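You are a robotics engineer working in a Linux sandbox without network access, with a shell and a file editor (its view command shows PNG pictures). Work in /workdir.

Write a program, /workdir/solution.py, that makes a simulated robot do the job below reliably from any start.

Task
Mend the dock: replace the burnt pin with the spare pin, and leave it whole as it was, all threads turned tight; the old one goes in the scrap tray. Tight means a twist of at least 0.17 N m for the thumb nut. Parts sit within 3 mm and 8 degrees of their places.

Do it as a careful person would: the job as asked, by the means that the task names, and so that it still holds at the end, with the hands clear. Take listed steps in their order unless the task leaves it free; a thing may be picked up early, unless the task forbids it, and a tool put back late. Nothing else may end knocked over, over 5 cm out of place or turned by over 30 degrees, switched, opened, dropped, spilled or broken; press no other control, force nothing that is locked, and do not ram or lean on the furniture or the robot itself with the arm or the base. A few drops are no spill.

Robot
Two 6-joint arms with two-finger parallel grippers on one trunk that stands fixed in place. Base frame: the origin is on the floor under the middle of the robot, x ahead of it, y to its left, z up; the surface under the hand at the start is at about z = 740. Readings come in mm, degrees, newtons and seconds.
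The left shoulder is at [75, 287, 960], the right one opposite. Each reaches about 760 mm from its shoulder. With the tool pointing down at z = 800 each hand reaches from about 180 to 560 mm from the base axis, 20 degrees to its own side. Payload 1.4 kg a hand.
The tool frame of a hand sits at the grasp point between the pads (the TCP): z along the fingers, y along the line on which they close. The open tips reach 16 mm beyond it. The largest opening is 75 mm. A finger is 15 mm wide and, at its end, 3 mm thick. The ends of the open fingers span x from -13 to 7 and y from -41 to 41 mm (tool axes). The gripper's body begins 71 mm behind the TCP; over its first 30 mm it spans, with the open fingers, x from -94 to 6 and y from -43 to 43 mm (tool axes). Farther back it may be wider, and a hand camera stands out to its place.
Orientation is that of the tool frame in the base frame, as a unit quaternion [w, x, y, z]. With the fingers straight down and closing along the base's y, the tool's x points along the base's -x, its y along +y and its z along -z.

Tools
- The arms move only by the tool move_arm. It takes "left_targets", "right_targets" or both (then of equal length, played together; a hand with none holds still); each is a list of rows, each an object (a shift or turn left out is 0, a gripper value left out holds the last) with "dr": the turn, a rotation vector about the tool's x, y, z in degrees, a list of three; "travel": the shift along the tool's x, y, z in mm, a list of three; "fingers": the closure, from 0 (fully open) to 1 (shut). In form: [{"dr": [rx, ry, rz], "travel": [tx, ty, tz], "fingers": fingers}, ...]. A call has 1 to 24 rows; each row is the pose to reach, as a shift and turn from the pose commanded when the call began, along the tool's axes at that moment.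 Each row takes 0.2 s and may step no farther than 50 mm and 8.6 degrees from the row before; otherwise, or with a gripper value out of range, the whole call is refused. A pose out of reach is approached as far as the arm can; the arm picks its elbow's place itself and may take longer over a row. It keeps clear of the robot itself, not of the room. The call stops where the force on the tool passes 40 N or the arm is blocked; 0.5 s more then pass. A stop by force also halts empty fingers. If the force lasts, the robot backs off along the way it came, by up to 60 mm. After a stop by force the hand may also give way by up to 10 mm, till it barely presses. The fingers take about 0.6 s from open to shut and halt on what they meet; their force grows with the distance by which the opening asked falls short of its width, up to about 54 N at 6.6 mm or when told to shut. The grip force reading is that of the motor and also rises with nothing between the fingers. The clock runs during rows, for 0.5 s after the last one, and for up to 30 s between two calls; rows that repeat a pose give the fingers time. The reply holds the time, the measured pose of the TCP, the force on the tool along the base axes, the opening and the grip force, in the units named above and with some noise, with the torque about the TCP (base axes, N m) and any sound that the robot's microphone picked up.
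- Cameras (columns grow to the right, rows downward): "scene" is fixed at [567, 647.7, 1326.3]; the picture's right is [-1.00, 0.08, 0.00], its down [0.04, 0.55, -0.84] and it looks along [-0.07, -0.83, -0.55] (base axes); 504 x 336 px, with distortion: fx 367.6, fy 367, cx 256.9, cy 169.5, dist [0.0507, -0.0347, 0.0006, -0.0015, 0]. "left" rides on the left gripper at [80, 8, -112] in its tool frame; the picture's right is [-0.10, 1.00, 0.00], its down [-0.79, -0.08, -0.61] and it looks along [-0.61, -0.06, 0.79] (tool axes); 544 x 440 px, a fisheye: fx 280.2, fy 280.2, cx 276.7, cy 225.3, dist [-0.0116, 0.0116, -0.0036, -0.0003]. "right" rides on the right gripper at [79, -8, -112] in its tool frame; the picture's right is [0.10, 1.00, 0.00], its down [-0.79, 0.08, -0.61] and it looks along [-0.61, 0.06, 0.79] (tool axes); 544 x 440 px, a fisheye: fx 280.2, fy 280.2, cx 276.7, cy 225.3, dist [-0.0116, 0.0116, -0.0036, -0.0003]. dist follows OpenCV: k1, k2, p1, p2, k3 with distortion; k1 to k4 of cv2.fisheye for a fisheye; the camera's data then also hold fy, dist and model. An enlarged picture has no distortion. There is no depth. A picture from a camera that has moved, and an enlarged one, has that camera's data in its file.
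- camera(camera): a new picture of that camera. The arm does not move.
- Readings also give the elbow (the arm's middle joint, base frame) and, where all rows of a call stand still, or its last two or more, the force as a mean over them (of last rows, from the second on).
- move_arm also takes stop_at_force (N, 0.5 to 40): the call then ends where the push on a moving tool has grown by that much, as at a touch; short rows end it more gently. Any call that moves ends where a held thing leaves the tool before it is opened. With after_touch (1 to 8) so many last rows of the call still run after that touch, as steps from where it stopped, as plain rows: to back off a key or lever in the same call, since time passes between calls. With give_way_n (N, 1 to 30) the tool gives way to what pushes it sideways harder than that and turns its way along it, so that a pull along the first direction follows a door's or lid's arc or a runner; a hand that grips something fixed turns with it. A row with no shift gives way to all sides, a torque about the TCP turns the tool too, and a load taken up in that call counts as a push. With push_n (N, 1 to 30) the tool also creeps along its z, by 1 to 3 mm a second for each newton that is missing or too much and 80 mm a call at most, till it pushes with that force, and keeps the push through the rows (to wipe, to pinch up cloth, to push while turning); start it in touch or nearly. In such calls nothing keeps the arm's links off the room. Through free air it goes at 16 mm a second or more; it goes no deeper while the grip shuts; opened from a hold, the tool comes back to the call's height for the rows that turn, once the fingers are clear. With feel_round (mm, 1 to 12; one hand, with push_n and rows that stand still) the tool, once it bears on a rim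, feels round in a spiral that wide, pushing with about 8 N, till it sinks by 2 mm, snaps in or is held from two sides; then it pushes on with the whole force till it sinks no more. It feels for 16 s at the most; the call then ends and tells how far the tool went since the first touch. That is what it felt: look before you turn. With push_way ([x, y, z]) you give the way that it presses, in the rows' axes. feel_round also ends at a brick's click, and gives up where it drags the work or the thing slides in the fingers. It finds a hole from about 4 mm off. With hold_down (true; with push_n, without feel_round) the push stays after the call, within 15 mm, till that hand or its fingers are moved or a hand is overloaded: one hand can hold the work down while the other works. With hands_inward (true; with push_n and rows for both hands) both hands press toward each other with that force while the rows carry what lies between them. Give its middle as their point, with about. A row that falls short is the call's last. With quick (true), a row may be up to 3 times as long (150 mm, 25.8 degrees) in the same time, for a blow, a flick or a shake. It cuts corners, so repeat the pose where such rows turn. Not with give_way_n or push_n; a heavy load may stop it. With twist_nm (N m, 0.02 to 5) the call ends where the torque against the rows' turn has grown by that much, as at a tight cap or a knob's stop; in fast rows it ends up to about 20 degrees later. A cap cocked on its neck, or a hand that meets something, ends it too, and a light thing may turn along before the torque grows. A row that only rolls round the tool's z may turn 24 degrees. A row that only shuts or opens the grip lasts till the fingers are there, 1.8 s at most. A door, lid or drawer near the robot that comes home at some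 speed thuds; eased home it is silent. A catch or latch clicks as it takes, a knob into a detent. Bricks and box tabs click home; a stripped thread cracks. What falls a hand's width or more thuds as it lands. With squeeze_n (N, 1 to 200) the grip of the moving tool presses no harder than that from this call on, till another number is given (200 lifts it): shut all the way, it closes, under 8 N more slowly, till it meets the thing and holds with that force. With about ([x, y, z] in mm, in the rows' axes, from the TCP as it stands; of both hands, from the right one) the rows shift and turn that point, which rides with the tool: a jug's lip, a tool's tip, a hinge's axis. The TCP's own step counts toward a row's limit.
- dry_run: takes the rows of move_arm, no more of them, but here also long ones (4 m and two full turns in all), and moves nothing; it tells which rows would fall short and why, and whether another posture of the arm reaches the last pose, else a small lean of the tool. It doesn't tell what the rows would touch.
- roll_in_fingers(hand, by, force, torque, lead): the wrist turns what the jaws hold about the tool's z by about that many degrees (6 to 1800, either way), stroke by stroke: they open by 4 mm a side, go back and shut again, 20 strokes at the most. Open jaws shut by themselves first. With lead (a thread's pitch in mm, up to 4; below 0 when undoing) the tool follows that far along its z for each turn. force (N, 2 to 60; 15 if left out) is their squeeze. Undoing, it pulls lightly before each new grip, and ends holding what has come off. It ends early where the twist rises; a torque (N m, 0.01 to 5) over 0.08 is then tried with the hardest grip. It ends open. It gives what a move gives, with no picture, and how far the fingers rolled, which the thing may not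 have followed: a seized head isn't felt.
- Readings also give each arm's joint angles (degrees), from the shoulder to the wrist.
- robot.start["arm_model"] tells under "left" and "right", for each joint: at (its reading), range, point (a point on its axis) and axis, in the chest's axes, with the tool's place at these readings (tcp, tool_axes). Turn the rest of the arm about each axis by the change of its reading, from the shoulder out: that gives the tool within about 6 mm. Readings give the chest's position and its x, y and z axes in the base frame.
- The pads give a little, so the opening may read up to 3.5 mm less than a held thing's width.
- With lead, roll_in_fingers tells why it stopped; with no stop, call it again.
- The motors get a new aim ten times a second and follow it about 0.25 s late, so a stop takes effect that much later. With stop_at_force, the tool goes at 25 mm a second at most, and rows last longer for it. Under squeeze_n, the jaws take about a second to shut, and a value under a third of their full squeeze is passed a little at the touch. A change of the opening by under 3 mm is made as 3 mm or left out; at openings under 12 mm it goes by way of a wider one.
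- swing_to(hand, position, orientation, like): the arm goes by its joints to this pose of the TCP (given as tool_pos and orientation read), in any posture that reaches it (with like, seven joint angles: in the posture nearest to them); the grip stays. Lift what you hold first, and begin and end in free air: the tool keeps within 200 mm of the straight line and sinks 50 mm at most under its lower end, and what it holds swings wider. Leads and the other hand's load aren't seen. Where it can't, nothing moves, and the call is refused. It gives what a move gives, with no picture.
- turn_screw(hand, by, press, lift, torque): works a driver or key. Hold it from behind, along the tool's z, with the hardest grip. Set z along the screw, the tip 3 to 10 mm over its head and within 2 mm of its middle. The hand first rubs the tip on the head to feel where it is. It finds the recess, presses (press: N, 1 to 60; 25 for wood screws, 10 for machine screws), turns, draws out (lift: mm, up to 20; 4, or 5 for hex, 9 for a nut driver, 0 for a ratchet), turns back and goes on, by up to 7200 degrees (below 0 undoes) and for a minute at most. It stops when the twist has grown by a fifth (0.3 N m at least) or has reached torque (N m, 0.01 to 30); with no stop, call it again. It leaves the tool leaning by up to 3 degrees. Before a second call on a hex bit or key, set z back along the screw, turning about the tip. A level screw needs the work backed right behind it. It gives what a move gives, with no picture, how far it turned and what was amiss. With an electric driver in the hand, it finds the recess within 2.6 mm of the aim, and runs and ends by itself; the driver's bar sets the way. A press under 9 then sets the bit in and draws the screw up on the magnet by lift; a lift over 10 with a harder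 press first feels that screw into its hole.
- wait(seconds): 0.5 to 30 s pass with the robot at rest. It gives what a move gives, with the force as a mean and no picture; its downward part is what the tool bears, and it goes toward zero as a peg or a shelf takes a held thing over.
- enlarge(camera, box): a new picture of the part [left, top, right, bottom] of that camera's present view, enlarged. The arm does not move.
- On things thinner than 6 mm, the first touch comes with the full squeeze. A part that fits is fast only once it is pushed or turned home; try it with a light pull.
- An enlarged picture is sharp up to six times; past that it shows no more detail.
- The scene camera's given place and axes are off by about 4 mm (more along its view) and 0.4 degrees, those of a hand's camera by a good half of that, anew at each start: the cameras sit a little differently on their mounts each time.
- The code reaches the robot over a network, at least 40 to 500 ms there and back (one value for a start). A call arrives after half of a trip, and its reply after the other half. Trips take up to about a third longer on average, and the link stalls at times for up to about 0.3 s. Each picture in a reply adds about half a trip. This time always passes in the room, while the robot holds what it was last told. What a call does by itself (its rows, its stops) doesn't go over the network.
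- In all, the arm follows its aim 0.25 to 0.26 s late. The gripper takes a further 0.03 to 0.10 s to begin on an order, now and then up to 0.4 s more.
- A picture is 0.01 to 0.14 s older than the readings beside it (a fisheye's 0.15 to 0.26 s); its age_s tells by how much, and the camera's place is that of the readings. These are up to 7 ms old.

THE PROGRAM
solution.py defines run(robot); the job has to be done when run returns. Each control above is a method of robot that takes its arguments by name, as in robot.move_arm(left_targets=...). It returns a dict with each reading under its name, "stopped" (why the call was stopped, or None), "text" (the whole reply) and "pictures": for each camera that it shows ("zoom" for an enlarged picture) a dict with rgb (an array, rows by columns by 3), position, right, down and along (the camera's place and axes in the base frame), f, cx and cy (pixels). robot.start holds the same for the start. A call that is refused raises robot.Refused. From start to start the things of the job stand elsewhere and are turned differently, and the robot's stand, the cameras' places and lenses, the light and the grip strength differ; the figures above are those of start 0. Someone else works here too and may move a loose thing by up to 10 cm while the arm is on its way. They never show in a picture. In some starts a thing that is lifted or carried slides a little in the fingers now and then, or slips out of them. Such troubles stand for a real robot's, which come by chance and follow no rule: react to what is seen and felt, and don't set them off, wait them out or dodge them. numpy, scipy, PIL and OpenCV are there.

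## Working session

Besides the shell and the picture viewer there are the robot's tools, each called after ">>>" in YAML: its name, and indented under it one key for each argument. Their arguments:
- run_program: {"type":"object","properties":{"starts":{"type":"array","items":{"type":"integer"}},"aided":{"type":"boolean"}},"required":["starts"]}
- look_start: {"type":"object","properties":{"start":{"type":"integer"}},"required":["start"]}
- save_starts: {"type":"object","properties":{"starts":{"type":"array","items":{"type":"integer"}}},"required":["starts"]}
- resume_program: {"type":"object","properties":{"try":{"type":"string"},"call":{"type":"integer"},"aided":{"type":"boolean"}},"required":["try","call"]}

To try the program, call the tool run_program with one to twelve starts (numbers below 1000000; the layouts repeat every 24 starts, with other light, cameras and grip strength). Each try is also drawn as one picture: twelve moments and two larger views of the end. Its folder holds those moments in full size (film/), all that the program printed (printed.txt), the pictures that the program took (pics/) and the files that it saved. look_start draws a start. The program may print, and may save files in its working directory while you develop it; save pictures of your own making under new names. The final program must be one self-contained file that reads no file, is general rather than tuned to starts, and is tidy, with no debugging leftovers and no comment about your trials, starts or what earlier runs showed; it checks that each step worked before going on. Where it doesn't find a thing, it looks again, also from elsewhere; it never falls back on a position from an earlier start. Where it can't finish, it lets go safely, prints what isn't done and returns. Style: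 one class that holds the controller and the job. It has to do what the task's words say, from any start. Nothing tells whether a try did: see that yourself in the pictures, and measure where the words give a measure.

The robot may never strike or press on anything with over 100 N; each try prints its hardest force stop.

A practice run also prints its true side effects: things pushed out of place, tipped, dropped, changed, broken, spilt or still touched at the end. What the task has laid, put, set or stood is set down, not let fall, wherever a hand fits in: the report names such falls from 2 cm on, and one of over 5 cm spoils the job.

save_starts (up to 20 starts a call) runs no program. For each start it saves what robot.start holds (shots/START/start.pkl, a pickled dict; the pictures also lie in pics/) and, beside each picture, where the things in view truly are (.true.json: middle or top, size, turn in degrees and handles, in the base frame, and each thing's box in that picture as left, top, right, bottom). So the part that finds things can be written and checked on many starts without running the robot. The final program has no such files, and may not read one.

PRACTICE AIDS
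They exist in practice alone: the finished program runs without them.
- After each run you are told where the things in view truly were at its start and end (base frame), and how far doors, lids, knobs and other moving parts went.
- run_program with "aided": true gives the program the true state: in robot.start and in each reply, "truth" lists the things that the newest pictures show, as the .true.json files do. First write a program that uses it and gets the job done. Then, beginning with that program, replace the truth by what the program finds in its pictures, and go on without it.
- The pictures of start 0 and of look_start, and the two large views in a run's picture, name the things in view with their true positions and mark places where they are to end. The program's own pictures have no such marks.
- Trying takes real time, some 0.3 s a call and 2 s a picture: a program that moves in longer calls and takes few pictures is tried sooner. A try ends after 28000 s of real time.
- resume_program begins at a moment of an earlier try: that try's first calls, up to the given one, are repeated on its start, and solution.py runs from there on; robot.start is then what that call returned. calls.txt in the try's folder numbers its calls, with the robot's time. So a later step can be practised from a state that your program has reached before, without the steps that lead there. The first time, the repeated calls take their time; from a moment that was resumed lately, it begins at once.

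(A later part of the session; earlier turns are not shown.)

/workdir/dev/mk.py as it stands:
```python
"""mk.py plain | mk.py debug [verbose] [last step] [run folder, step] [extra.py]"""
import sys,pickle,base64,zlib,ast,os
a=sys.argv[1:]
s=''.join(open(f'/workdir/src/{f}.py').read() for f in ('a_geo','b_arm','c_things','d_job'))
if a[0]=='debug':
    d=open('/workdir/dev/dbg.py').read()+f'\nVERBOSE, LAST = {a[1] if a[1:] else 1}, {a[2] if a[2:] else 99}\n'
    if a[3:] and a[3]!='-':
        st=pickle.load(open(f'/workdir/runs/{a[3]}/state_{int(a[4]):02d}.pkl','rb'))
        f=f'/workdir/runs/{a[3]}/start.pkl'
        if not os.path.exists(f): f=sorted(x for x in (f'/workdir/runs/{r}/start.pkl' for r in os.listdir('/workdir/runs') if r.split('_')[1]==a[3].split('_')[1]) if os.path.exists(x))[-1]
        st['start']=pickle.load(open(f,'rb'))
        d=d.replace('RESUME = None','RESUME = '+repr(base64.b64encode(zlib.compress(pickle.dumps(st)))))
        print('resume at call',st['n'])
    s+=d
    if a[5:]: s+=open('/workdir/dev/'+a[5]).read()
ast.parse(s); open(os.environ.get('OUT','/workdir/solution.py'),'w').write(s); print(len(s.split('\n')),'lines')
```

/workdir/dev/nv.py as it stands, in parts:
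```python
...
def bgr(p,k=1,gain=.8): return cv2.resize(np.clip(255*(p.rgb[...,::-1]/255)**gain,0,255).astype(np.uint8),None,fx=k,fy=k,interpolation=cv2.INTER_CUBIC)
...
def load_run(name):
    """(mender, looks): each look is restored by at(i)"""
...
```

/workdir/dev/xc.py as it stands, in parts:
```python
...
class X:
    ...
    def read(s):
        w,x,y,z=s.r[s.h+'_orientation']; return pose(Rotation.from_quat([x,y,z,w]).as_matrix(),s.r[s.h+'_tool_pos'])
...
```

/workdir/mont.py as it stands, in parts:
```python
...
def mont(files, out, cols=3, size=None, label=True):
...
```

```bash
cd /workdir; cat dev/mock.py; cat mont.py; grep -n "" runs/016_start27/printed.txt | sed -n 60,140p | cut -c1-220; ls runs/016_start27 runs/016_start27/film; nproc; free -g
```

```text
"""Kinematic stand-in for the robot: no physics, only enough to exercise the program."""
import sys,os,pickle,subprocess
os.environ['OUT']=f'/tmp/sol_{os.getpid()}.py'; os.environ['OMP_NUM_THREADS']='1'; os.environ['OPENBLAS_NUM_THREADS']='1'
subprocess.run(['python3','/workdir/dev/mk.py','debug',os.environ.get('V','1')],stdout=subprocess.DEVNULL)
exec(compile(open(os.environ['OUT']).read(),os.environ['OUT'],'exec'))
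os.makedirs('/tmp/mock',exist_ok=True); os.chdir('/tmp/mock')
RGB=np.array([(80,112,97),(185,190,185),(170,105,45),(40,42,42),(150,38,35),(135,115,50),(48,80,140),(45,47,47)],float)
class Mock:
    class Refused(Exception): pass
    def __init__(s,dock,spare,seed=0,mirror=1,yaw=0):
        s.rng=np.random.default_rng(seed); S=pickle.load(open('/workdir/shots/0/start.pkl','rb')); s.S=S; s.clock=0.
        s.arms={h:arm_of(h,S) for h in ('right','left')}
        for a in s.arms.values():
            a.state[:9]=s.rng.normal(0,[.5,.5,.5,3,3,3,8,8,3]); a.q=a.home*1.; a.w=75.; a.held=None; a.mount=a.mount@twist(s.rng.normal(0,[2,2,2,.2,.2,.2])); a.read=a.command
        s.w=DockMender(Record(start=S)); s.w.set_dock(shift(*dock,TABLE)@spin(yaw)); s.w.spare.pose=shift(*spare,TABLE); s.w.tray.pose=shift(dock[0]+60,dock[1]+300*mirror,TABLE)
        for n in s.w.nuts: n.h=0.
        s.start={**S,**s.reply()}; s.hook=lambda s,a:None; s.worst=99
    def true(s,a): return rough_pose(a,a.q)
    def reply(s,text=''):
        r=dict(clock=s.clock,stopped=None,text=text)
        for h,a in s.arms.items():
            q=np.zeros(7); q[JOINTS]=a.q
            r.update({h+'_tool_pos':a.read[:3,3].round(1).tolist(),h+'_orientation':np.roll(Rotation.from_matrix(a.read[:3,:3]).as_quat(),1).round(3).tolist(),h+'_joint angles':q.tolist(),h+'_width':a.w,h+'_wrist_force':[0,0,0.],h+'_ft_torque':[0,0,getattr(a,'tq',0.)]})
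        return r
    def wait(s,seconds): s.clock+=seconds; return s.reply()
    def floor(s,t,P):
        L=inv(s.w.dock)@P; low=apply(P,t.shape.points)[:,2].min()
        if abs(L[0,3])<55 and abs(L[1,3])<100 and t.seat is not None:
            seat=t.seat if t.shape is not NUT else shift(0,np.sign(L[1,3])*72,76)
            return TABLE+(seat[2,3] if size((L-seat)[:2,3])<1.3 else t.seat[2,3]+t.entry)-low
        return TABLE+(4 if size((P-s.w.tray.pose)[:2,3])<50 else 0)-low
    def move_arm(s,quick=False,squeeze_n=None,twist_nm=None,**k):
        (key,rows),=k.items(); a=s.arms[key.split('_')[0]]; assert 1<=len(rows)<=24; base=a.command; prev=base; s.clock+=.5; a.tq=0.
        for r in rows:
            c=base@twist(r['travel']+r['dr']); d=twist_of(inv(prev)@c); prev=c; s.clock+=.2
            if size(d[:3])>(150 if quick else 50) or size(d[3:])>(25.8 if quick else 8.6): raise s.Refused('step %s'%d)
        for r in rows:
            a.command=base@twist(r['travel']+r['dr']); old=s.true(a); goal=shift(z=-2)@a.command
            a.q,miss=solve(a,goal,a.q,a.range)
            if miss>1: a.read=a.command=links(a,a.q)[0]; return s.reply('out of reach %s'%a.q)
            t=a.held
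            if t is not None and t.shape is NUT and t.h is not None:
                T=s.true(a); t.h+=wrap(bearing(T[:3,1])-bearing(old[:3,1]))/360
                a.tq=max(-3.6*t.h,0)
                if twist_nm and a.tq>twist_nm: a.read=a.command=links(a,a.q)[0]; return {**s.reply(),'stopped':'twist'}
                t.h=float(min(t.h,6)); t.pose=shift(*t.pose[:2,3],TABLE+70+max(t.h,0)); up=(T@a.hold-t.pose)[2,3]
                if up>3 and t.h>=5.9: t.h=None
                elif up>3: a.q=solve(a,shift(z=3-up)@goal,a.q,a.range)[0]
            if t is not None and not(t.shape is NUT and t.h is not None):
                up=s.floor(t,s.true(a)@a.hold)
                if up>0: a.q=solve(a,shift(z=up)@goal,a.q,a.range)[0]
                t.pose=s.true(a)@a.hold
            a.read=links(a,a.q)[0]
            if 'fingers' in r:
                w=75*(1-r['fingers'])
                if t is not None and w>t.width:
                    a.held=None
                    if t.shape is NUT and abs((inv(s.w.dock)@t.pose)[2,3]-76)<1.5 and t.h is None: t.h=6.
                elif t is None and w<a.w:
                    for t in s.w.things[:-1]:
                        P=apply(inv(s.true(a))@t.pose,t.sites[:,:3,3])-PAD
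                        if w<t.width<a.w and size(P).min()<9 and size(P).min()<9:
                            if t.round and not(t.shape is NUT and t.h is not None): t.pose=shift(*(-P[0,1]*s.true(a)[:3,1]))@t.pose
                            a.held=t; a.hold=inv(s.true(a))@t.pose; break
                a.w=w if a.held is None else a.held.width-.4
            g=s.w.clearance(gripper(round(a.w)),s.true(a)[None],5,a.held)[0]
            if g<0: print('MOCK collision %.1f'%g,s.true(a)[:3,3])
            s.hook(s,a)
        return s.reply()
    def render(s,a,rays,shape):
        into=inv(s.true(a)@a.mount); bodies=[(gripper(round(a.w,1)),inv(a.mount))]+[(sh,into@p) for sh,p in s.w.bodies()]
        depth,col=cast(bodies,rays); rgb=RGB[col]; P=apply(inv(into@s.w.bridge.pose),rays*depth[:,None])
        for y in (0,-23,72,-72): rgb[(col==ORANGE)&(np.hypot(P[:,0],P[:,1]-y)<4)]=20
        return np.clip(cv2.GaussianBlur(rgb.reshape(*shape,3),(0,0),.7)+s.rng.normal(0,2,(*shape,3)),0,255).astype(np.uint8)
    def camera(s,camera):
        s.a=s.arms[camera]; d=dict(s.S['pictures'][camera]); s.p=picture_of(d); v,u=grid(np.arange(440.),np.arange(544.))
        d['rgb']=s.render(s.a,rays_of(s.p,np.c_[u,v]),(440,544)); return dict(pictures={camera:d})
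    def enlarge(s,camera,box):
        c=rays_of(s.p,np.array([[(box[0]+box[2])/2,(box[1]+box[3])/2]]))[0]; R=turn(np.degrees(np.cross(UP,c)*np.arccos(c[2])/size(np.cross(UP,c)))); N=300
        f=280*N/max(box[2]-box[0],box[3]-box[1]); v,u=grid(np.arange(N*1.),np.arange(N*1.)); A=s.p.axes@R
        return dict(pictures=dict(zoom=dict(rgb=s.render(s.a,unit(np.c_[(u-N/2)/f,(v-N/2)/f,1+0*u])@R.T,(N,N)),right=A[:,0],down=A[:,1],along=A[:,2],f=f,cx=N/2,cy=N/2)))
    def report(s):
        for t in s.w.things: print('  TRUE',t.name,twist_of(inv(s.w.dock)@t.pose),getattr(t,'h',''))
if __name__=='__main__':
    a=[float(x) for x in sys.argv[1:]]
    r=Mock(a[:2],a[2:4],0,*a[4:]); run(r); r.report()
import sys, cv2, numpy as np
def mont(files, out, cols=3, size=None, label=True):
    ims=[cv2.imread(f) if isinstance(f,str) else f for f in files]
    h=max(i.shape[0] for i in ims); w=max(i.shape[1] for i in ims)
    rows=(len(ims)+cols-1)//cols
    M=np.zeros((rows*h,cols*w,3),np.uint8)
    for k,i in enumerate(ims):
        i=i.copy()
        if label and isinstance(files[k],str):
            cv2.putText(i,'/'.join(files[k].split('/')[-3::2])[-34:],(3,14),0,0.45,(0,255,255),1)
        M[k//cols*h:k//cols*h+i.shape[0],k%cols*w:k%cols*w+i.shape[1]]=i
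    if size: M=cv2.resize(M,None,fx=size,fy=size,interpolation=cv2.INTER_AREA if size<1 else cv2.INTER_CUBIC)
    cv2.imwrite(out,M)
if __name__=='__main__':
    mont(sys.argv[4:],sys.argv[1],int(sys.argv[2]),float(sys.argv[3]))
60: 146   341  388 r   measure thumb nut 0.66/150 [-111.8   89.4    0.9    0.2   -0.     0.4] by [-0.3 -0.3  0.5]
61: 146   341  388 r ===== 3 take off the ring 
62: 146   341  390 r plan ring right final cost 1.6 from p[ 22.3 -45.1  88.5] h30 l15 to p[ -90.8 -215.2   24.5] h30 l15 1.4s
63: 146   341  390 r travel p[ 22.3 -45.1 122.5] h30 l15 q [ 14  46  66  54  88 -16]
64: 150   349  401 r   measure ring 0.97/369 [ 0.1  0.4 63.9  0.2 -0.1  0.2] by [ 0.   0.  -0.1]
65: 154   358  406 r   lower ok 4 z [-1.1  1.4 -1.3  0.4] miss [ 0.7  0.2  0.4 -0.1 -0.1  0. ] lead [-0.5 -1.3 -2.9] F[-0.1 -0.3 -0.3] T[0.0, 0.03, -0.08] w26.2
66: 156   362  413 r   rise 42 -> 37 True F[-0.4  0.6 -0.7] T[-0.02, -0.01, -0.01] w7.0
67: 156   362  413 r plan ring right final cost 1.6  to p[ -91.6 -215.6   23.6] h30 l15 0.3s
68: 156   362  413 r travel p[ -91.6 -215.6   45.6] h30 l15 q [-10  30 114  26  82 -39]
69:   !! stopped in row 8 (right hand): the held thing left the tool; the commanded pose is now the measured one | right joints allow a turn about the tool's z of: [150.0, -90.0] stopped in row 8 (right hand): the held t
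70: 157   365  416 r   LOSE ring [-25.2 -75.7 129.6  -0.6   1.3   0. ] F[ 3.3 -0.1  0.1] T[-0.03, 0.03, 0.02] w0.0
71:Beginning anew: the ring slipped out.
72: 157   365  416 r ===== 3 take off the ring 1
73: 157   365  416 r travel p[-54.  -70.9 136.3] h11 l15 q [12 27 95 44 93  1]
74: 160   369  422 r   guesses ring 6494 [(0.62, [55, -49, -1, 1, -3, 26]), (0.54, [50, -49, 4, -3, -2, 29])]
75: 160   369  422 r travel p[-45.6 -96.5 136.3] h66 l15 q [  9  29  91  53  80 -57]
76: 163   375  428 r   dock 1 0.62/124 ok [-0.5  0.8  0.7  0.   0.   0.1] 
77: 163   375  428 r   guesses ring 7032 [(0.67, [32, -27, -3, 1, -1, 158]), (0.62, [25, -43, 2, 0, -2, 151])]
78: 163   375  428 r travel p[-37.8 -49.4 136.3] h-44 l15 q [ 15  33  85  55 105  58]
79: 166   381  435 r   guesses ring 7572 [(0.33, [38, -87, -4, 4, 2, 80]), (0.33, [35, -78, 4, -3, -1, 162])]
80: 166   381  435 r travel p[-123.5 -123.7  196.8] h4 l15 q [  6   7 106  52  93   2]
81: 169   388  442 r   guesses ring 3116 [(0.6, [44, -56, 0, 0, 1, 106]), (0.53, [29, -66, 4, 1, 0, -14])]
82: 169   388  442 r travel p[  6.5 -61.7 196.8] h10 l15 q [12 40 61 65 93  1]
83: 172   395  450 r   guesses ring 6513 [(0.62, [21, -63, 1, 3, -1, -5]), (0.58, [23, -67, -2, -2, -1, 171])]
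84: 172   395  450 r   guesses ring 361 [(0.11, [56, -155, 1, 0, 0, 60]), (0.09, [57, -158, -3, 0, -1, 44])]
85: 172   395  450 r travel p[-114.1  128.4  196.8] h39 l15 q [41 33 72 61 93  1]
86: 175   402  457 r   guesses ring 2801 [(0.49, [34, -88, -2, 1, 2, 77]), (0.41, [32, -84, 1, 3, 0, 77])]
87: 175   402  457 r travel p[-46.9 231.  173.9] h43 l30 q [45 49 53 49 93  1]
88: 178   407  463 r travel p[ -57.4 -270.9  196.8] h-18 l15 q [-16  25  83  57  93   1]
89: 181   416  471 r   dock 1 0.59/73 ok [ 0.2  3.1  0.3  0.2 -0.1  0. ] 
90: 181   416  471 r   guesses ring 4368 [(0.49, [36, -17, 2, -1, 0, 12]), (0.39, [37, -19, 1, -1, 1, -179])]
91: 181   416  472 r travel p[-208.6   -4.6  204.7] h30 l5 q [ 33   7 105  64  93   2]
92: 184   423  479 r   guesses ring 1893 [(0.4, [19, -76, 0, 1, -1, 67]), (0.4, [22, -73, -3, 2, 1, -2])]
93: 184   423  479 r travel p[-109.4 -170.   196.8] h49 l15 q [ -2  12 101  59  81 -51]
94: 187   430  485 r   dock 1 0.68/109 ok [-0.   1.6  0.7  0.3 -0.1  0. ] 
95: 187   430  486 r   guesses ring 3037 [(0.73, [40, -18, 4, -1, 1, 73]), (0.66, [43, -11, 1, 1, 1, 36])]
96: 187   430  486 r travel p[  16.3 -119.9  190.6] h55 l20 q [  3  38  65  66  77 -51]
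97: 190   437  492 r   dock 1 0.58/118 ok [-0.6 -2.1 -0.2 -0.1 -0.1 -0.1] 
98: 190   437  493 r   guesses ring 5494 [(0.41, [9, -23, 3, 0, 1, 16]), (0.41, [0, -16, 2, 0, 0, 140])]
99: 190   437  493 r travel p[-75.6  99.  196.8] h84 l15 q [ 35  38  64  70  81 -49]
100: 193   443  500 r travel p[ -5.  182.1 163.6] h73 l35 q [ 34  49  57  47  71 -34]
101: 196   448  505 r   dock 1 0.00/0 ok [0. 0. 0. 0. 0. 0.] 
102: 196   448  506 r travel p[ -61.5 -319.1  196.8] h27 l15 q [-23  30  76  65  81 -49]
103: 199   457  513 r   dock 1 0.68/90 ok [ 0.1  0.5  1.   0.3 -0.1 -0. ] 
104: 199   457  513 r   guesses ring 2253 [(0.49, [31, 42, -4, -2, 3, 128]), (0.43, [21, 55, -1, 1, -1, 176])]
105: 199   457  513 r travel p[-196.5  -23.3  204.7] h75 l5 q [ 33   6 107  65  89 -43]
106: 202   465  521 r   guesses ring 3669 [(0.53, [32, -64, 0, 1, -1, -13]), (0.48, [34, -61, 4, 1, -1, -17])]
107: 202   465  522 r travel p[-100.7  -80.9  196.8] h-41 l15 q [ 13  15  97  60 104  53]
108: 205   470  527 r   guesses ring 4121 [(0.46, [34, -72, 2, -3, 1, 67]), (0.41, [28, -74, 0, 0, -2, 92])]
109: 205   470  527 r travel p[ 10.2  -6.8 190.6] h-35 l20 q [ 20  43  56  69 109  52]
110: 208   478  533 r   guesses ring 5779 [(0.32, [26, -89, -4, 5, -1, 107]), (0.31, [-1, -86, -1, -2, -3, 72])]
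111: 209   478  535 r   measure ring 0.22/34 [ 25.8 -88.7  -3.3   4.2  -3.  111.2] by [-0.3  0.4  0.5]
112: 209   478  535 r travel p[-120.6  176.4  196.8] h-6 l15 q [ 46  42  56  73 104  50]
113: 212   484  540 r   dock 1 0.65/103 ok [-0.3 -0.8 -0.4 -0.1  0.1 -0. ] 
114: 212   484  540 r   guesses ring 1854 [(0.36, [41, -105, -2, -2, -1, 65]), (0.32, [54, -132, 0, 1, 1, 176])]
115: 213   484  542 r   measure ring 0.24/30 [  54.9 -132.4   -0.8    5.2   -5.6  178.8] by [ 1.3 -0.4 -0.6]
116: 213   484  542 r travel p[-83.9 281.  163.6] h13 l35 q [ 55  53  48  51 115  36]
117: 216   490  546 r   dock 1 0.65/48 ok [-1.4 -0.8 -0.4 -0.1  0.1 -0.1] 
118: 216   490  547 r   guesses ring 758 [(0.14, [-15, 64, -2, 1, 1, 107]), (0.11, [3, 67, 0, 1, 1, 69])]
119: 216   490  547 r travel p[ -20.3 -239.7  196.8] h-63 l15 q [-11  34  70  68 104  51]
120: 219   499  553 r   dock 1 0.00/0 ok [0. 0. 0. 0. 0. 0.] 
121: 219   499  553 r   guesses ring 1179 [(0.24, [12, -68, 2, -1, 2, -19]), (0.2, [14, -69, 0, 1, 1, 46])]
122: 219   499  554 r   guesses ring 566 [(0.09, [51, -160, -4, 1, 0, -5]), (0.09, [51, -159, 3, 1, -1, 98])]
123: 219   499  554 r   guesses ring 249 [(0.13, [226, -49, -2, 1, -1, 29]), (0.11, [255, -56, 0, 1, -1, 4])]
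124: 219   499  554 r travel p[-221.1   21.7  201.5] h-14 l10 q [ 37   3 109  62 100  50]
125: 222   506  560 r   dock 1 0.62/68 ok [ 1.1  0.2  0.7 -0.1 -0.1  0. ] 
126: 222   506  561 r   guesses ring 1612 [(0.51, [63, -74, 0, 1, 1, 81]), (0.48, [61, -76, 3, 0, 0, 83])]
127:Stopped: the ring is nowhere to be seen. Not done: take off the ring; take off the bridge; put the burnt pin in the scrap tray; fit the spare pin; fit the bridge; fit the ring; put on and tighten thumb nut 1; put on 
128: 223   510  562 r travel p[-213.3 -259.8  250. ] h-25 l10 q [-24  -4 105  69  92   0]
129: 224   515  566 r END
runs/016_start27:
calls.txt
film
film.png
looks.pkl
pics
printed.txt
solution.py
start.pkl
state_00.pkl
state_01.pkl
state_02.pkl
state_03.pkl
state_103.pkl

runs/016_start27/film:
00_0s.png
01_29s.png
02_57s.png
03_76s.png
04_105s.png
05_133s.png
06_175s.png
07_224s.png
08_281s.png
09_330s.png
10_415s.png
11_515s.png
2
               total        used        free      shared  buff/cache   available
Mem:               3           0           3           0           0           3
Swap:              0           0           0
```

```bash
cd /workdir/dev; cat > s1.py <<'E'
exec(open('nv.py').read())
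m,L,at=load_run('016_start27')
ims=[]
for n in (160,163,166,172,187,205):
    at(n); ims.append(bgr(m.pictures[0]))
mont(ims,'/tmp/a.png',3)
E
python3 s1.py; cat ../runs/016_start27/calls.txt | sed -n 150,162p; ls ../runs/016_start27/pics | head -80
```

```text
150 350.7 s enlarge
151 354.0 s move_arm
152 355.4 s move_arm
153 356.7 s move_arm
154 358.0 s move_arm
155 359.2 s move_arm
156 362.3 s move_arm
157 364.9 s move_arm
158 367.5 s move_arm
159 369.3 s wait
160 369.6 s camera
161 372.8 s move_arm
162 374.6 s wait
000_left.json
000_left.png
000_right.json
000_right.png
000_scene.json
000_scene.png
007_right.json
007_right.png
008_zoom.json
008_zoom.png
014_left.json
014_left.png
015_zoom.json
015_zoom.png
018_left.json
018_left.png
019_zoom.json
019_zoom.png
020_zoom.json
020_zoom.png
024_left.json
024_left.png
025_zoom.json
025_zoom.png
031_right.json
031_right.png
032_zoom.json
032_zoom.png
033_zoom.json
033_zoom.png
037_right.json
037_right.png
038_zoom.json
038_zoom.png
042_right.json
042_right.png
043_zoom.json
043_zoom.png
083_right.json
083_right.png
084_zoom.json
084_zoom.png
088_right.json
088_right.png
089_zoom.json
089_zoom.png
100_right.json
100_right.png
101_zoom.json
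101_zoom.png
110_right.json
110_right.png
111_zoom.json
111_zoom.png
115_right.json
115_right.png
116_zoom.json
116_zoom.png
153_right.json
153_right.png
154_zoom.json
154_zoom.png
157_right.json
157_right.png
158_zoom.json
158_zoom.png
168_right.json
168_right.png
169_zoom.json
169_zoom.png
179_right.json
179_right.png
180_zoom.json
180_zoom.png
184_right.json
184_right.png
185_zoom.json
185_zoom.png
196_right.json
196_right.png
```

View /tmp/a.png

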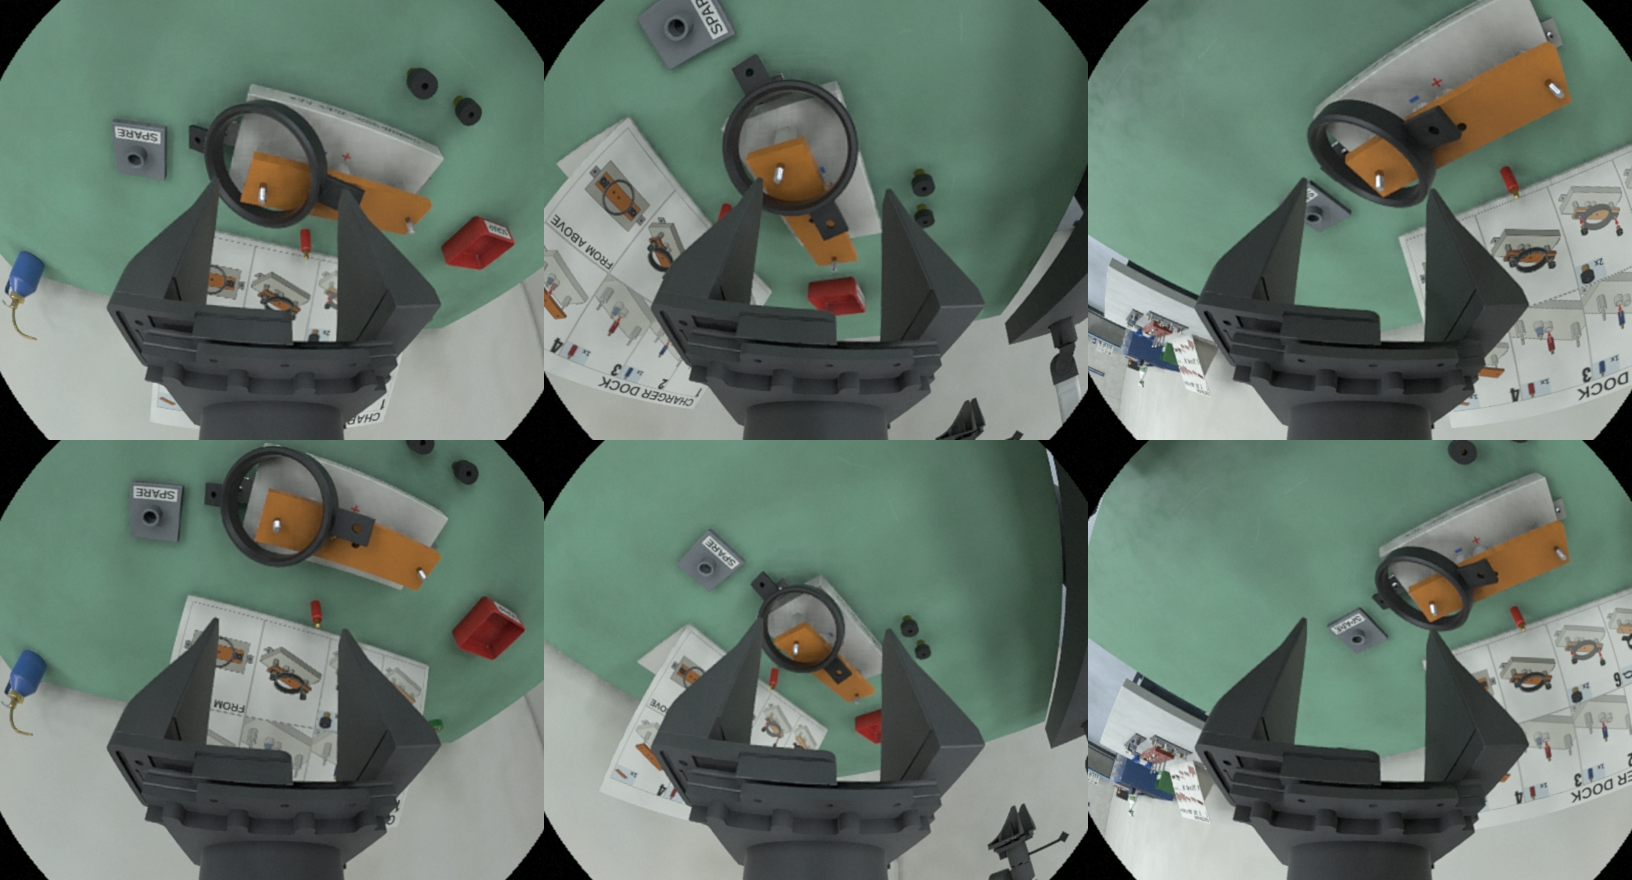

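```bash
cd /workdir; awk '/===== 5 /,0' runs/016_start29/printed.txt | cut -c1-200 | grep -v "travel" | head -150
```

```text
 190   361  443 r ===== 5 put the burnt pin in the scrap tray 
 190   361  445 r plan burnt pin left final cost 2.5 from p[-2.   7.5 57.6] h-73 l45 to p[ 57.4 311.2  34.4] h-13 l45 1.5s
 195   375  459 l   measure burnt pin 0.81/115 [-0.   0.  22.1 -0.6 -0.   0.3] by [-0.   0.   0.1]
 199   381  464 l   lower ok 4 z [-5.1 -1.1  2.3  0.9] miss [ 1.1 -0.4  0.9 -0.3 -0.3 -0.1] lead [-0.4 -1.1 -4.4] F[-0.3 -0.5  0.4] T[0.02, 0.03, -0.01] w28.1
 201   385  469 l   rise 40 -> 33 True F[ 2.1 -1.5 -1. ] T[0.05, 0.03, 0.03] w12.5
 201   385  469 l plan burnt pin left final cost 0.7  to p[ 57.7 311.1  32.7] h-13 l45 0.3s
 204   391  478 l   dock 1 0.59/39 ok [-4.1 -1.5  3.8 -0.4 -0.  -0.2] 
 205   391  479 l   load ['0.84/127'] [-2.2 -0.   2.6  0.1 -3.1 -0.1] at [ 61.3 304.9  50.9  -2.6  -0.7  59.8]
 205   391  479 l   dock 2 0.59/39 ok [ 0.1 -0.3  0.1  0.  -0.  -0. ] 
 205   391  480 l   measure scrap tray 0.67/205 [ 61.7 302.   -0.8  -0.2   0.5  -0.2] by [-2.8 -6.9  4.4]
 205   391  480 l plan burnt pin left final cost 0.6  to p[ 53.2 304.5  37.9] h-14 l42 0.2s
 208   394  486 l   dock 1 0.59/39 ok [ 0.7  0.5  0.8 -0.   0.   0. ] 
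 209   394  487 l   load ['0.87/134'] [ 0.  -0.1  0.2  0.  -0.1  0. ] at [ 60.9 303.1  55.4  -0.3   0.7  60. ]
 209   394  487 l   dock 2 0.65/42 ok [ 0.   0.8  0.4  0.   0.1 -0. ] 
 209   394  488 l   measure scrap tray 0.68/207 [ 60.1 300.9   0.9  -0.1   1.5  -0.2] by [-1.5 -1.2  1.6]
 213   401  495 l   press -> 1.7 z [ 1.7 -2.9 -5.7] miss [-4.1  1.3 -5.7  0.3  1.1 -0.1] F[0.2 0.7 2.2] T[0.0, 0.02, 0.03] w12.5
 217   406  501 l   dock 1 0.65/36 ok [ 0.2 -0.1 -0.8  0.1  0.   0. ] 
 218   406  503 l   dock 2 0.64/35 ok [ 0.2 -0.2 -0.2  0.   0.   0. ] 
 218   406  503 l   measure burnt pin 0.64/126 [ 65.1 302.2   5.4   0.1  -0.2  60. ] by [-1.4  1.8  0.3]
 218   406  503 l ===== 6 fit the spare pin 
 218   406  504 l plan spare pin right final cost 1.1 from p[-109.9  -43.    32.7] h21 l7 to p[ 0.  -2.3 58.6] h-268 l8 1.3s
 223   419  517 r   measure spare pin 0.82/196 [-108.1  -38.     0.2    0.6   -1.    -7.8] by [-0.6  4.4  4.2]
 227   424  521 r   lower ok 4 z [-2.2  1.  -0.1  0.6] miss [-0.6 -0.9  0.6  0.1 -0.  -0.1] lead [-1.5  0.7 -2.9] F[-0.1  0.7  1.2] T[-0.02, -0.01, -0.01] w27.5
 229   427  524 r   rise 22 -> 22 True F[ 1.5  0.2 -1.6] T[-0.01, -0.01, 0.02] w12.2
 229   427  524 r plan spare pin right final cost 0.3  to p[-0.  -1.7 56.3] h-268 l8 0.1s
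 233   433  532 r   load ['0.73/108'] [-0.   0.2 -0.  -0.1  0.1  0. ] at [ 0.1 -1.2 65.7 -0.3 -0.3 59.7]
 237   438  538 r   lower ok 4 z [-0.6  0.9 -0.8  0.2] miss [ 1.  -0.1  0.2 -0.  -0.  -0. ] lead [ 0.2  0.3 -3.2] F[ 0.1  0.  -0.3] T[-0.01, 0.0, -0.01] w12.2
 240   439  542 r   load ['0.63/96', '0.64/98', '0.64/98'] [-0.3  0.1  1.1 -0.   1.   0. ] at [-1.3  1.3 40.8 -0.8  0.4 60.2]
 240   439  542 r   dock 2 0.60/219 ok [ 0.1  0.  -0.1 -0.   0.1 -0. ] 
 245   446  549 r   lower ok 5 z [ 8.6  3.1  0.2 -3.2 -0.1] miss [ 0.7  0.4 -0.1 -0.4 -0.  -0. ] lead [ 0.4 -1.1 -1.3] F[ 0.  -0.9 -0.1] T[-0.02, 0.03, -0.03] w12.2
 248   448  553 r   load ['0.65/96', '0.65/96', '0.65/96'] [ 0.  -0.  -0.  -0.  -0.1 -0. ] at [-1.   0.8 42.   0.5 -0.3 60.1]
 248   448  553 r   dock 2 0.61/225 ok [ 0.2  0.2 -0.2 -0.1  0.1 -0. ] 
 252   453  557 r   press -> 13.3 z [-1.9 -4.3 -8.8] miss [-0.6 -0.6 -8.8 -0.1  0.2 -0. ] F[0.8 0.5 2.1] T[-0.01, 0.06, 0.01] w12.2
 256   459  563 r   press -> 12.8 z [-2.4 -4.7 -9.1] miss [-0.2 -0.8 -9.1 -0.2  0.3  0. ] F[-1.   0.6  3. ] T[0.01, 0.07, 0.02] w12.2
 259   463  568 r   press -> 14.4 z [-2.3 -6.9] miss [ 1.9 -0.1 -6.9 -0.1 -0.2 -0.1] F[-0.9  0.1  6.7] T[-0.01, 0.07, -0.04] w12.2
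 264   469  575 r   press -> 14.8 z [-1.9 -1.5 -3.  -8.2] miss [-1.  -0.3 -8.2 -0.3  0.4 -0.1] F[1.3 0.1 3.7] T[0.03, 0.05, -0.02] w12.2
 268   475  580 r   press -> 14.4 z [-0.3 -3.2 -7.7] miss [-0.3  1.4 -7.7 -0.2  0.   0.1] F[0.2 0.2 4.4] T[-0.03, 0.03, -0.01] w12.2
 272   480  585 r   press -> 13.8 z [-2.  -2.8 -6.4] miss [-0.2  0.6 -6.4 -0.3  0.2 -0.1] F[0.3 1.7 2.8] T[-0.02, 0.01, -0.01] w12.2
 272   480  585 r   insert False [ 0.3  0.9 35.8  0.2 -0.4 59.6]
 273   483  587 r   rise 26 -> 25 True F[ 0.5 -0.4 -1. ] T[0.02, 0.01, -0.04] w12.2
 273   483  587 r plan spare pin right final cost 0.3  to p[ 0.2 -2.7 57.2] h-268 l9 0.1s
 277   485  593 r   load ['0.73/107'] [ 0.2 -0.1 -0.6  0.  -0.6 -0. ] at [-1.4 -0.8 64.1  0.7  0.  60. ]
 281   490  599 r   lower ok 4 z [-1.5  1.6  1.5  0.4] miss [-0.4 -1.1  0.4 -0.1  0.  -0. ] lead [ 1.1 -1.6 -1.4] F[-2.  -1.1  0.3] T[0.01, 0.06, 0.0] w12.2
 284   492  604 r   load ['0.69/105', '0.69/105', '0.69/106'] [-0.   0.1  0.1 -0.1  0.2  0. ] at [ 0.5  0.5 42.3 -0.   0.  60.1]
 284   492  604 r   dock 2 0.64/238 ok [ 0.2 -0.  -0.1 -0.1  0.1 -0.1] 
 287   496  608 r   press -> 14.4 z [-3.7 -8.5] miss [-1.3  0.1 -8.5 -0.   0.2  0.2] F[-1.8  0.5  2.7] T[-0.02, 0.06, 0.0] w12.2
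 293   504  616 r   press -> -0.6 z [-1.9 -3.8 -1.7 -0.6 -3.4] miss [-0.7  0.3 -3.4  0.1  0.3  0. ] F[-2.6 -0.3  2.3] T[0.02, 0.02, 0.0] w12.2
 293   504  616 r   insert True [ 0.8 -0.4 21.4 -0.3 -0.2 60. ]
 298   509  623 r   dock 2 0.59/210 ok [ 0.  -0.9  0.   0.1 -0.   0. ] 
 298   509  624 r   measure spare pin 0.65/119 [ 0.   0.  21.5  0.   0.2 60.2] by [-0.8  0.4  0.1]
 298   509  624 r ===== 7 fit the bridge 
 298   509  624 r plan bridge right final cost 0.4 from p[-187.7  107.3   21.3] h-268 l7 to p[-0.  -2.3 72.6] h-268 l8 0.8s
 302   516  632 r   measure bridge 0.99/300 [-187.6  109.8    2.1   -0.2    0.4   -0.1] by [ 0.2  0.2 -0.5]
 306   522  636 r   lower ok 4 z [-1.4 -0.8 -0.3  0.6] miss [0.4 0.9 0.6 0.3 0.2 0. ] lead [ 0.2 -0.7 -3.2] F[ 0.6 -0.1  1.6] T[0.0, 0.01, -0.01] w68.4
 308   525  640 r   rise 22 -> 19 True F[-0.6  0.5 -1.5] T[0.02, -0.01, 0.02] w47.6
 308   525  641 r plan bridge right final cost 0.3  to p[ 0.  -2.9 72. ] h-268 l7 0.0s
 312   531  651 r   load ['0.99/205'] [-0.3 -0.2  0.1  0.3 -0.3  0.1] at [ -3.5   2.  102.8  -0.    0.3  -0.1]
 316   536  657 r   lower ok 4 z [ 3.3  3.4  2.5 -1.6] miss [-0.3  0.1 -1.6 -0.   0.1  0.1] lead [ 2.6 -0.8  2.3] F[ 0.1 -0.3 -1.4] T[-0.01, 0.01, 0.0] w47.6
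 320   537  663 r   load ['0.99/501'] [ 0.   0.2 -0.2 -0.  -0.1 -0.1] at [ 0.3  0.1 87.6  0.1 -0.   0. ]
 326   545  673 r   press -> 15.7 z [-0.1 -3.2 -3.9 -4.9 -9.1] miss [-0.9 -0.3 -9.1 -0.2  0.2  0. ] F[-0.2  0.7  3.9] T[-0.09, 0.06, -0.01] w47.6
 330   551  679 r   press -> 15.8 z [ 0.8 -2.6 -7.2] miss [ 0.3  0.3 -7.2 -0.2  0.2  0. ] F[-0.2  1.   4.2] T[-0.07, 0.03, -0.06] w47.6
 334   556  687 r   press -> 15.7 z [-0.2 -4.1 -8.6] miss [-0.7  0.2 -8.6 -0.4  0.3 -0.1] F[0.  0.6 4.2] T[-0.09, -0.01, 0.0] w47.6
 339   562  695 r   press -> 15.5 z [-2.6 -1.3 -4.7 -9.4] miss [ 0.6 -0.5 -9.4 -0.2  0.2 -0.1] F[-0.3  0.4  4.3] T[0.06, 0.03, 0.01] w47.6
 343   568  702 r   press -> 15.8 z [ 1.3 -3.6 -8.4] miss [ 0.  -1.  -8.4 -0.3  0.5  0. ] F[0.7 1.  3.6] T[-0.14, 0.01, -0.02] w47.6
 347   573  710 r   press -> 15.7 z [-1.4 -2.8 -6.7] miss [ 0.4  0.1 -6.7 -0.2  0.1 -0.2] F[-1.4 -0.1  2.8] T[0.08, 0.02, 0.06] w47.6
 347   573  710 r   insert False [-0.3  1.2 69.7  0.2 -0.1 -0.3]
 348   576  713 r   rise 36 -> 36 True F[ 0.  -0.1 -1.7] T[-0.02, 0.0, 0.0] w47.6
 348   576  713 r plan bridge right final cost 0.3  to p[ 0.1 -3.  71.9] h-268 l7 0.1s
 352   579  718 r   load ['0.99/207'] [ 0.  -0.2  0.1  0.3  0.4  0.1] at [ -2.1  -0.6 105.5  -0.5   0.4  -0.2]
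 356   584  725 r   lower ok 4 z [-1.   1.9 -0.2 -1.8] miss [-0.2 -1.7 -1.8 -0.1  0.1 -0.2] lead [ 2.5 -1.1  2.3] F[ 0.   0.3 -1. ] T[-0.01, 0.03, 0.0] w47.6
 360   586  731 r   load ['0.99/501'] [ 0.   0.2 -0.2 -0.1 -0.1 -0.1] at [ 0.   1.  88.6  0.3 -0.   0.2]
 365   592  739 r   press -> 15.9 z [-1.  -1.5 -2.4 -6.8] miss [-0.8 -0.7 -6.8 -0.2 -0.1  0.2] F[ 0.5 -0.1  3.5] T[0.26, 0.01, 0.08] w47.6
 372   601  749 r   press -> 0.9 z [-1.  -2.1 -1.8 -2.9 -4.6 -4.9] miss [-0.1  0.3 -4.9 -0.3  0.1  0.2] F[-0.4  1.1 -0.3] T[-0.15, -0.01, 0.01] w47.6
 372   601  749 r   insert True [ 0.1 -0.2 55.   0.3 -0.1 -0.2]
 377   606  757 r   measure bridge 0.99/296 [ 0.1 -0.2 54.4 -0.3 -0.2 -0.2] by [-0.   0.  -0.6]
 377   606  757 r ===== 8 fit the ring 
 377   606  758 r plan ring right final cost 0.2 from p[-105.6 -226.    24.5] h17 l7 to p[ 10.7 -48.9  88.1] h17 l8 1.2s
 381   614  766 r   measure ring 0.83/353 [-117.  -177.6    1.    -0.    -0.    -0.2] by [-0.6 -0.6  0.5]
 385   620  771 r   lower ok 4 z [-4.9  2.1 -0.5 -0.6] miss [ 0.2  0.8 -0.6  0.1 -0.1  0.1] lead [ 0.3 -1.2 -1.2] F[-0.6  0.   0.2] T[-0.04, 0.01, 0.0] w26.4
 387   622  774 r   rise 22 -> 23 True F[ 1.4  0.  -1.2] T[-0.04, -0.04, -0.01] w7.5
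 387   622  774 r plan ring right final cost 0.2  to p[ 10.2 -49.   88.1] h17 l7 0.1s
 391   629  785 r   load ['0.99/266'] [-0.1 -0.2  0.1 -0.4  0.1 -0.4] at [ -3.8  -0.3 106.8   0.2   0.7   0.2]
 395   634  791 r   lower ok 4 z [ 0.7  0.5 -1.8  0.7] miss [0.3 0.  0.7 0.1 0.1 0.1] lead [ 0.7  0.3 -0.8] F[-1.5 -0.9 -1.1] T[-0.02, 0.01, -0.02] w7.5
 399   636  797 r   load ['0.96/502'] [ 0.   0.  -0.7  0.3  0.3  0.2] at [ 0.1  0.2 85.4 -0.4  0.1 -0.3]
 405   644  807 r   press -> 0.1 z [ 0.   0.9 -0.1 -3.6 -4.1] miss [ 0.   0.3 -4.1  0.3  0.2  0.1] F[-0.4 -0.7  2. ] T[0.01, 0.07, 0.02] w7.5
 405   644  807 r   insert True [ 0.1 -0.4 63.8 -0.3 -0.2 -0.1]
 410   650  817 r   measure ring 0.98/409 [ 0.1 -0.2 64.2 -0.  -0.2  0.1] by [0.  0.2 0.4]
 410   650  817 r ===== 9 put on and tighten thumb nut 1 
 410   650  818 r plan thumb nut right final cost 0.0 from p[-115.4   43.    33.2] h32 l15 to p[ -3.4 -72.9 108.5] h17 l15 1.7s
 414   659  828 r   measure thumb nut 0.66/152 [-112.4   44.9    0.6    0.     0.    31.1] by [-0.   0.1 -0. ]
 418   665  833 r   lower ok 4 z [-1.2 -0.1  0.9  0.5] miss [ 0.6  0.6  0.5  0.1 -0.  -0.1] lead [ 0.9 -0.4 -1.7] F[0.1 0.7 0.2] T[-0.01, 0.0, 0.04] w42.6
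 420   668  837 r   rise 22 -> 23 True F[-0.3  0.5 -0.1] T[-0.01, -0.02, -0.04] w23.5
 420   668  837 r plan thumb nut right final cost 0.0  to p[ -4.5 -73.2 108. ] h17 l15 0.1s
 424   673  849 r   load ['0.89/133'] [ 0.2  0.2 -0.5 -0.2  0.1  0. ] at [ -2.3 -69.3 112.3  -0.    0.   15.3]
 428   678  857 r   lower ok 4 z [-1.2  0.1  0.7  0.4] miss [-1.3  0.   0.4 -0.1  0.3 -0.1] lead [ 0.7 -1.6 -2.5] F[-0.5  0.2 -0.1] T[-0.01, 0.03, -0.01] w23.5
 431   680  862 r   load ['0.86/125'] [-0.  -0.1  0.2  0.1  0.  -0. ] at [  1.5 -71.8  85.5  -0.2  -0.3  15.2]
 435   686  870 r   press -> -0.3 z [ 0.7 -3.7 -3.7] miss [-0.2 -0.3 -3.7  0.  -0.1 -0.1] F[ 0.7 -0.7  3.8] T[0.25, 0.27, -0.01] w23.5
 435   686  870 r   insert True [  0.2 -71.8  75.7  -0.    0.1  15.1]
 440   691  878 r   measure thumb nut 0.82/127 [  0.2 -72.1  76.3   0.1   0.2  15.9] by [ 0.  -0.3  0.6]
 440   691  878 r strokes right 11 [-97.6 122.4]
 448   703  891 r   lower ok 4 z [-0.2 -0.3  1.4  0.2] miss [-1.6 -0.9  0.2 -0.   0.2 -0.1] lead [ 1.7 -0.  -2.4] F[-0.1 -0.5  0.1] T[-0.01, 0.01, -0.01] w38.3
   !! stopped in row 24 (right hand): the torque grew by the amount asked; the commanded pose is now the measured one | right joints allow a turn about the tool's z of: [10.0, -230.0] stopped in row 2
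 467   768  970 r   wring from p[  0.8 -70.1 104.1] h-94 l11 F[-1.  -0.2 -0.6] T[0.06, -0.28, -0.01] w23.2
 467   768  970 r   wring False p[  0.8 -70.1 104.1] h-94 l11 F[-1.  -0.2 -0.6] T[0.06, -0.28, -0.01] w23.2
   !! stopped in row 5 (right hand): the torque grew by the amount asked; the commanded pose is now the measured one | right joints allow a turn about the tool's z of: [230.0, -10.0] stopped in row 5 
 469   772  975 r   wring from p[  1.8 -74.5 103.4] h-242 l12 F[ 0.8  0.1 -3.8] T[-0.02, 0.22, -0.07] w23.8
 474   780  989 r   wring True p[  1.6 -75.6 103.5] h-259 l11 F[ 0.7 -1.2 -0.6] T[0.01, 0.03, 0.33] w23.5
 479   786  998 r   measure thumb nut 0.86/80 [  0.2 -72.8  71.8   0.2   0.6  16.8] by [-0.  -0.8  1. ]
 479   786  999 r strokes right 11 [-97.7 122.3]
 487   799 1011 r   lower ok 4 z [-2.2  0.3  2.7  0.1] miss [ 1.5  0.4  0.1 -0.  -0.1  0. ] lead [ 0.3 -1.5 -2.7] F[-0.8 -0.2  0.1] T[-0.01, 0.0, 0.0] w37.7
 499   824 1046 r   measure thumb nut 0.88/110 [  0.  -72.   72.5  -0.    0.3  16.8] by [-0.1  0.9 -1.3]
 499   824 1046 r ===== 9 put on and tighten thumb nut 1 1
 499   824 1047 r strokes right 11 [-97.6 122.4]
 512   841 1063 r   lower ok 9 z [-1.3  0.3  1.8 -0.8  7.4  2.3 -0.9 -3.  -2. ] miss [-0.6  0.4 -2.   0.1  0.2 -0.2] lead [-0.5 -1.3 -1.7] F[0.1 1.1 0.2] T[0.01, 0.01, -0.02] w37.7
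   !! stopped in row 11 (right hand): the torque grew by the amount asked; the commanded pose is now the measured one | right joints allow a turn about the tool's z of: [160.0, -80.0] stopped in row 1
 519   864 1096 r   wring from p[ -0.6 -75.  104.4] h51 l11 F[-0.1  0.7 -1.4] T[-0.24, -0.07, -0.03] w23.2
 525   874 1116 r   wring True p[ -0.8 -74.  104.3] h30 l11 F[ 1.  -0.2  4.4] T[0.15, 0.09, 0.33] w23.2
 530   879 1124 r   measure thumb nut 0.82/103 [  0.1 -72.1  70.6   0.1   0.   17. ] by [ 0.  -0.1 -0.1]
 530   879 1124 r ===== 10 put on and tighten thumb nut 2 
 530   879 1125 r plan thumb nut right final cost 0.0 from p[-110.1  103.4   33.1] h47 l15 to p[ -3.1  70.2 108.5] h32 l15 1.7s
 534   887 1134 r   measure thumb nut 0.64/146 [-108.   105.9    1.2    0.     0.2    0.2] by [-0.4  0.   0.6]
 538   893 1138 r   lower ok 4 z [-1.7  0.2  1.3  0.6] miss [ 0.7  1.   0.6  0.3 -0.4  0. ] lead [ 0.9  2.5 -2.7] F[-0.9 -0.5  0.9] T[-0.04, -0.01, -0.01] w42.3
 540   896 1141 r   rise 22 -> 21 True F[ 0.3 -0.6 -0.5] T[-0.01, -0.04, -0.01] w23.8
 540   896 1141 r plan thumb nut right final cost 0.0  to p[ -3.6  69.9 107.9] h32 l15 0.1s
 544   901 1150 r   load ['0.87/143'] [-0.7  0.1 -0.2 -0.1 -0.2  0. ] at [ -4.2  74.8 107.7   0.3   0.3 -14.1]
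 553   913 1164 r   lower ok 9 z [-1.8  3.8  4.4  3.2  7.   1.8 -0.8  0.2 -1.1] miss [-0.3  1.  -1.1 -0.1  0.1  0. ] lead [2.2 0.1 0.1] F[-2.3 -1.1 -0.5] T[-0.02, -0.02, 0.0] w23.8
 556   914 1169 r   load ['0.87/129'] [-0.  -0.   0.1 -0.  -0.  -0. ] at [  0.5  70.8  87.6   0.1  -0.2 -15.1]
 560   920 1176 r   press -> 3.5 z [-2.7 -5.2 -7.5] miss [-0.3 -1.3 -7.5 -0.3  0.4  0. ] F[-0.4 -0.6  4.1] T[-0.03, 0.06, 0.02] w23.8
 564   925 1182 r   press -> 4.5 z [-1.3 -2.8 -6.9] miss [-1.  -0.7 -6.9 -0.4  0.4  0.1] F[-0.3  0.9  1.9] T[-0.01, -0.01, 0.03] w23.8
 568   930 1187 r   press -> 5.4 z [-1.1 -4.1 -8.9] miss [ 0.5  0.7 -8.9 -0.2  0.3  0. ] F[-1.1 -0.4  4.3] T[0.01, 0.02, 0.0] w23.8
 574   938 1194 r   press -> 4.2 z [-2.1 -3.7 -3.7 -5.8 -8.2] miss [ 0.5 -0.2 -8.2 -0.3  0.2 -0.1] F[0.4 0.6 4.7] T[0.0, 0.04, 0.02] w23.8
 578   943 1200 r   press -> 4.7 z [ 1.4 -0.7 -5.3] miss [-0.6 -0.4 -5.3 -0.3  0.4 -0.2] F[1.4 1.8 3. ] T[-0.01, 0.04, -0.02] w23.8
 584   950 1208 r   press -> 0.1 z [-0.8 -2.1 -2.5 -2.9 -4.1] miss [ 0.2 -0.  -4.1 -0.4  0.4 -0.3] F[-0.6  0.4  2.3] T[0.03, 0.15, 0.0] w23.8
 584   950 1208 r   insert True [  0.   73.6  76.1   0.4  -0.3 -15.2]
 589   955 1216 r   measure thumb nut 0.74/159 [  0.1  72.3  76.4  -0.    0.3 -14.9] by [ 0.1 -1.3  0.3]
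 589   955 1216 r strokes right 11 [-80.6 139.4]
 597   968 1229 r   lower ok 4 z [ 2.1  0.1  1.  -2. ] miss [-0.3 -0.8 -2.  -0.4  0.2  0.1] lead [-0.2  3.7  2.3] F[-0.1 -0.7 -0.1] T[0.01, 0.0, -0.01] w37.7
   !! stopped in row 18 (right hand): the torque grew by the amount asked; the commanded pose is now the measured one | right joints allow a turn about the tool's z of: [90.0, -150.0] stopped in row 1
 618  1038 1307 r   wring from p[  0.   71.5 102.5] h-3 l12 F[1.1 1.4 2. ] T[-0.24, 0.12, -0.01] w23.2
 624  1048 1323 r   wring True p[ -0.   72.2 102.2] h-24 l12 F[ 0.3 -0.1  0. ] T[-0.07, 0.0, 0.31] w23.2
 629  1053 1330 r   measure thumb nut 0.84/117 [  0.1  72.1  70.4  -0.   -0.  -14.9] by [-0.  -0.2 -0.3]
 629  1053 1331 r strokes right 11 [-80.6 139.4]
 637  1064 1341 r   lower ok 4 z [ 0.3 -1.1  1.5  0.3] miss [ 0.7 -0.1  0.3 -0.   0.1 -0.1] lead [ 0.3  1.6 -0.9] F[-0.5  0.3  0.8] T[-0.02, -0.02, 0.01] w38.3
 649  1082 1371 r PROBE [(-0.2, 0.1), (0.1, 0.18), (0.7, 0.27), (1.9, 0.29), (3.3, 0.32), (4.5, 0.33), (5.8, 0.36), (7.4, 0.35), (8.7, 0.42), (10.1, 0.41), (11.4, 0.43)]
 651  1086 1375 r strokes right 11 [-97.6 122.4]
 654  1091 1380 r   dock 1 0.95/362 ok [-0.8  2.4  0.7  0.1  0.   0.2] 
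 659  1097 1385 r   lower ok 4 z [-4.7  2.1  1.7 -0.5] miss [-0.3 -0.1 -0.5 -0.   0.4 -0.1] lead [-1.4 -0.2 -3.5] F[-0.3  0.2  0.3] T[0.0, 0.03, -0.02] w37.7
 671  1115 1413 r PROBE [(0.1, 0.02), (0.3, 0.12), (0.8, 0.28), (1.7, 0.33), (3.1, 0.35), (4.6, 0.41), (6.1, 0.38), (7.3, 0.38), (8.9, 0.4), (10.3, 0.44), (12.0, 0.41)]
 675  1126 1420 r END
```

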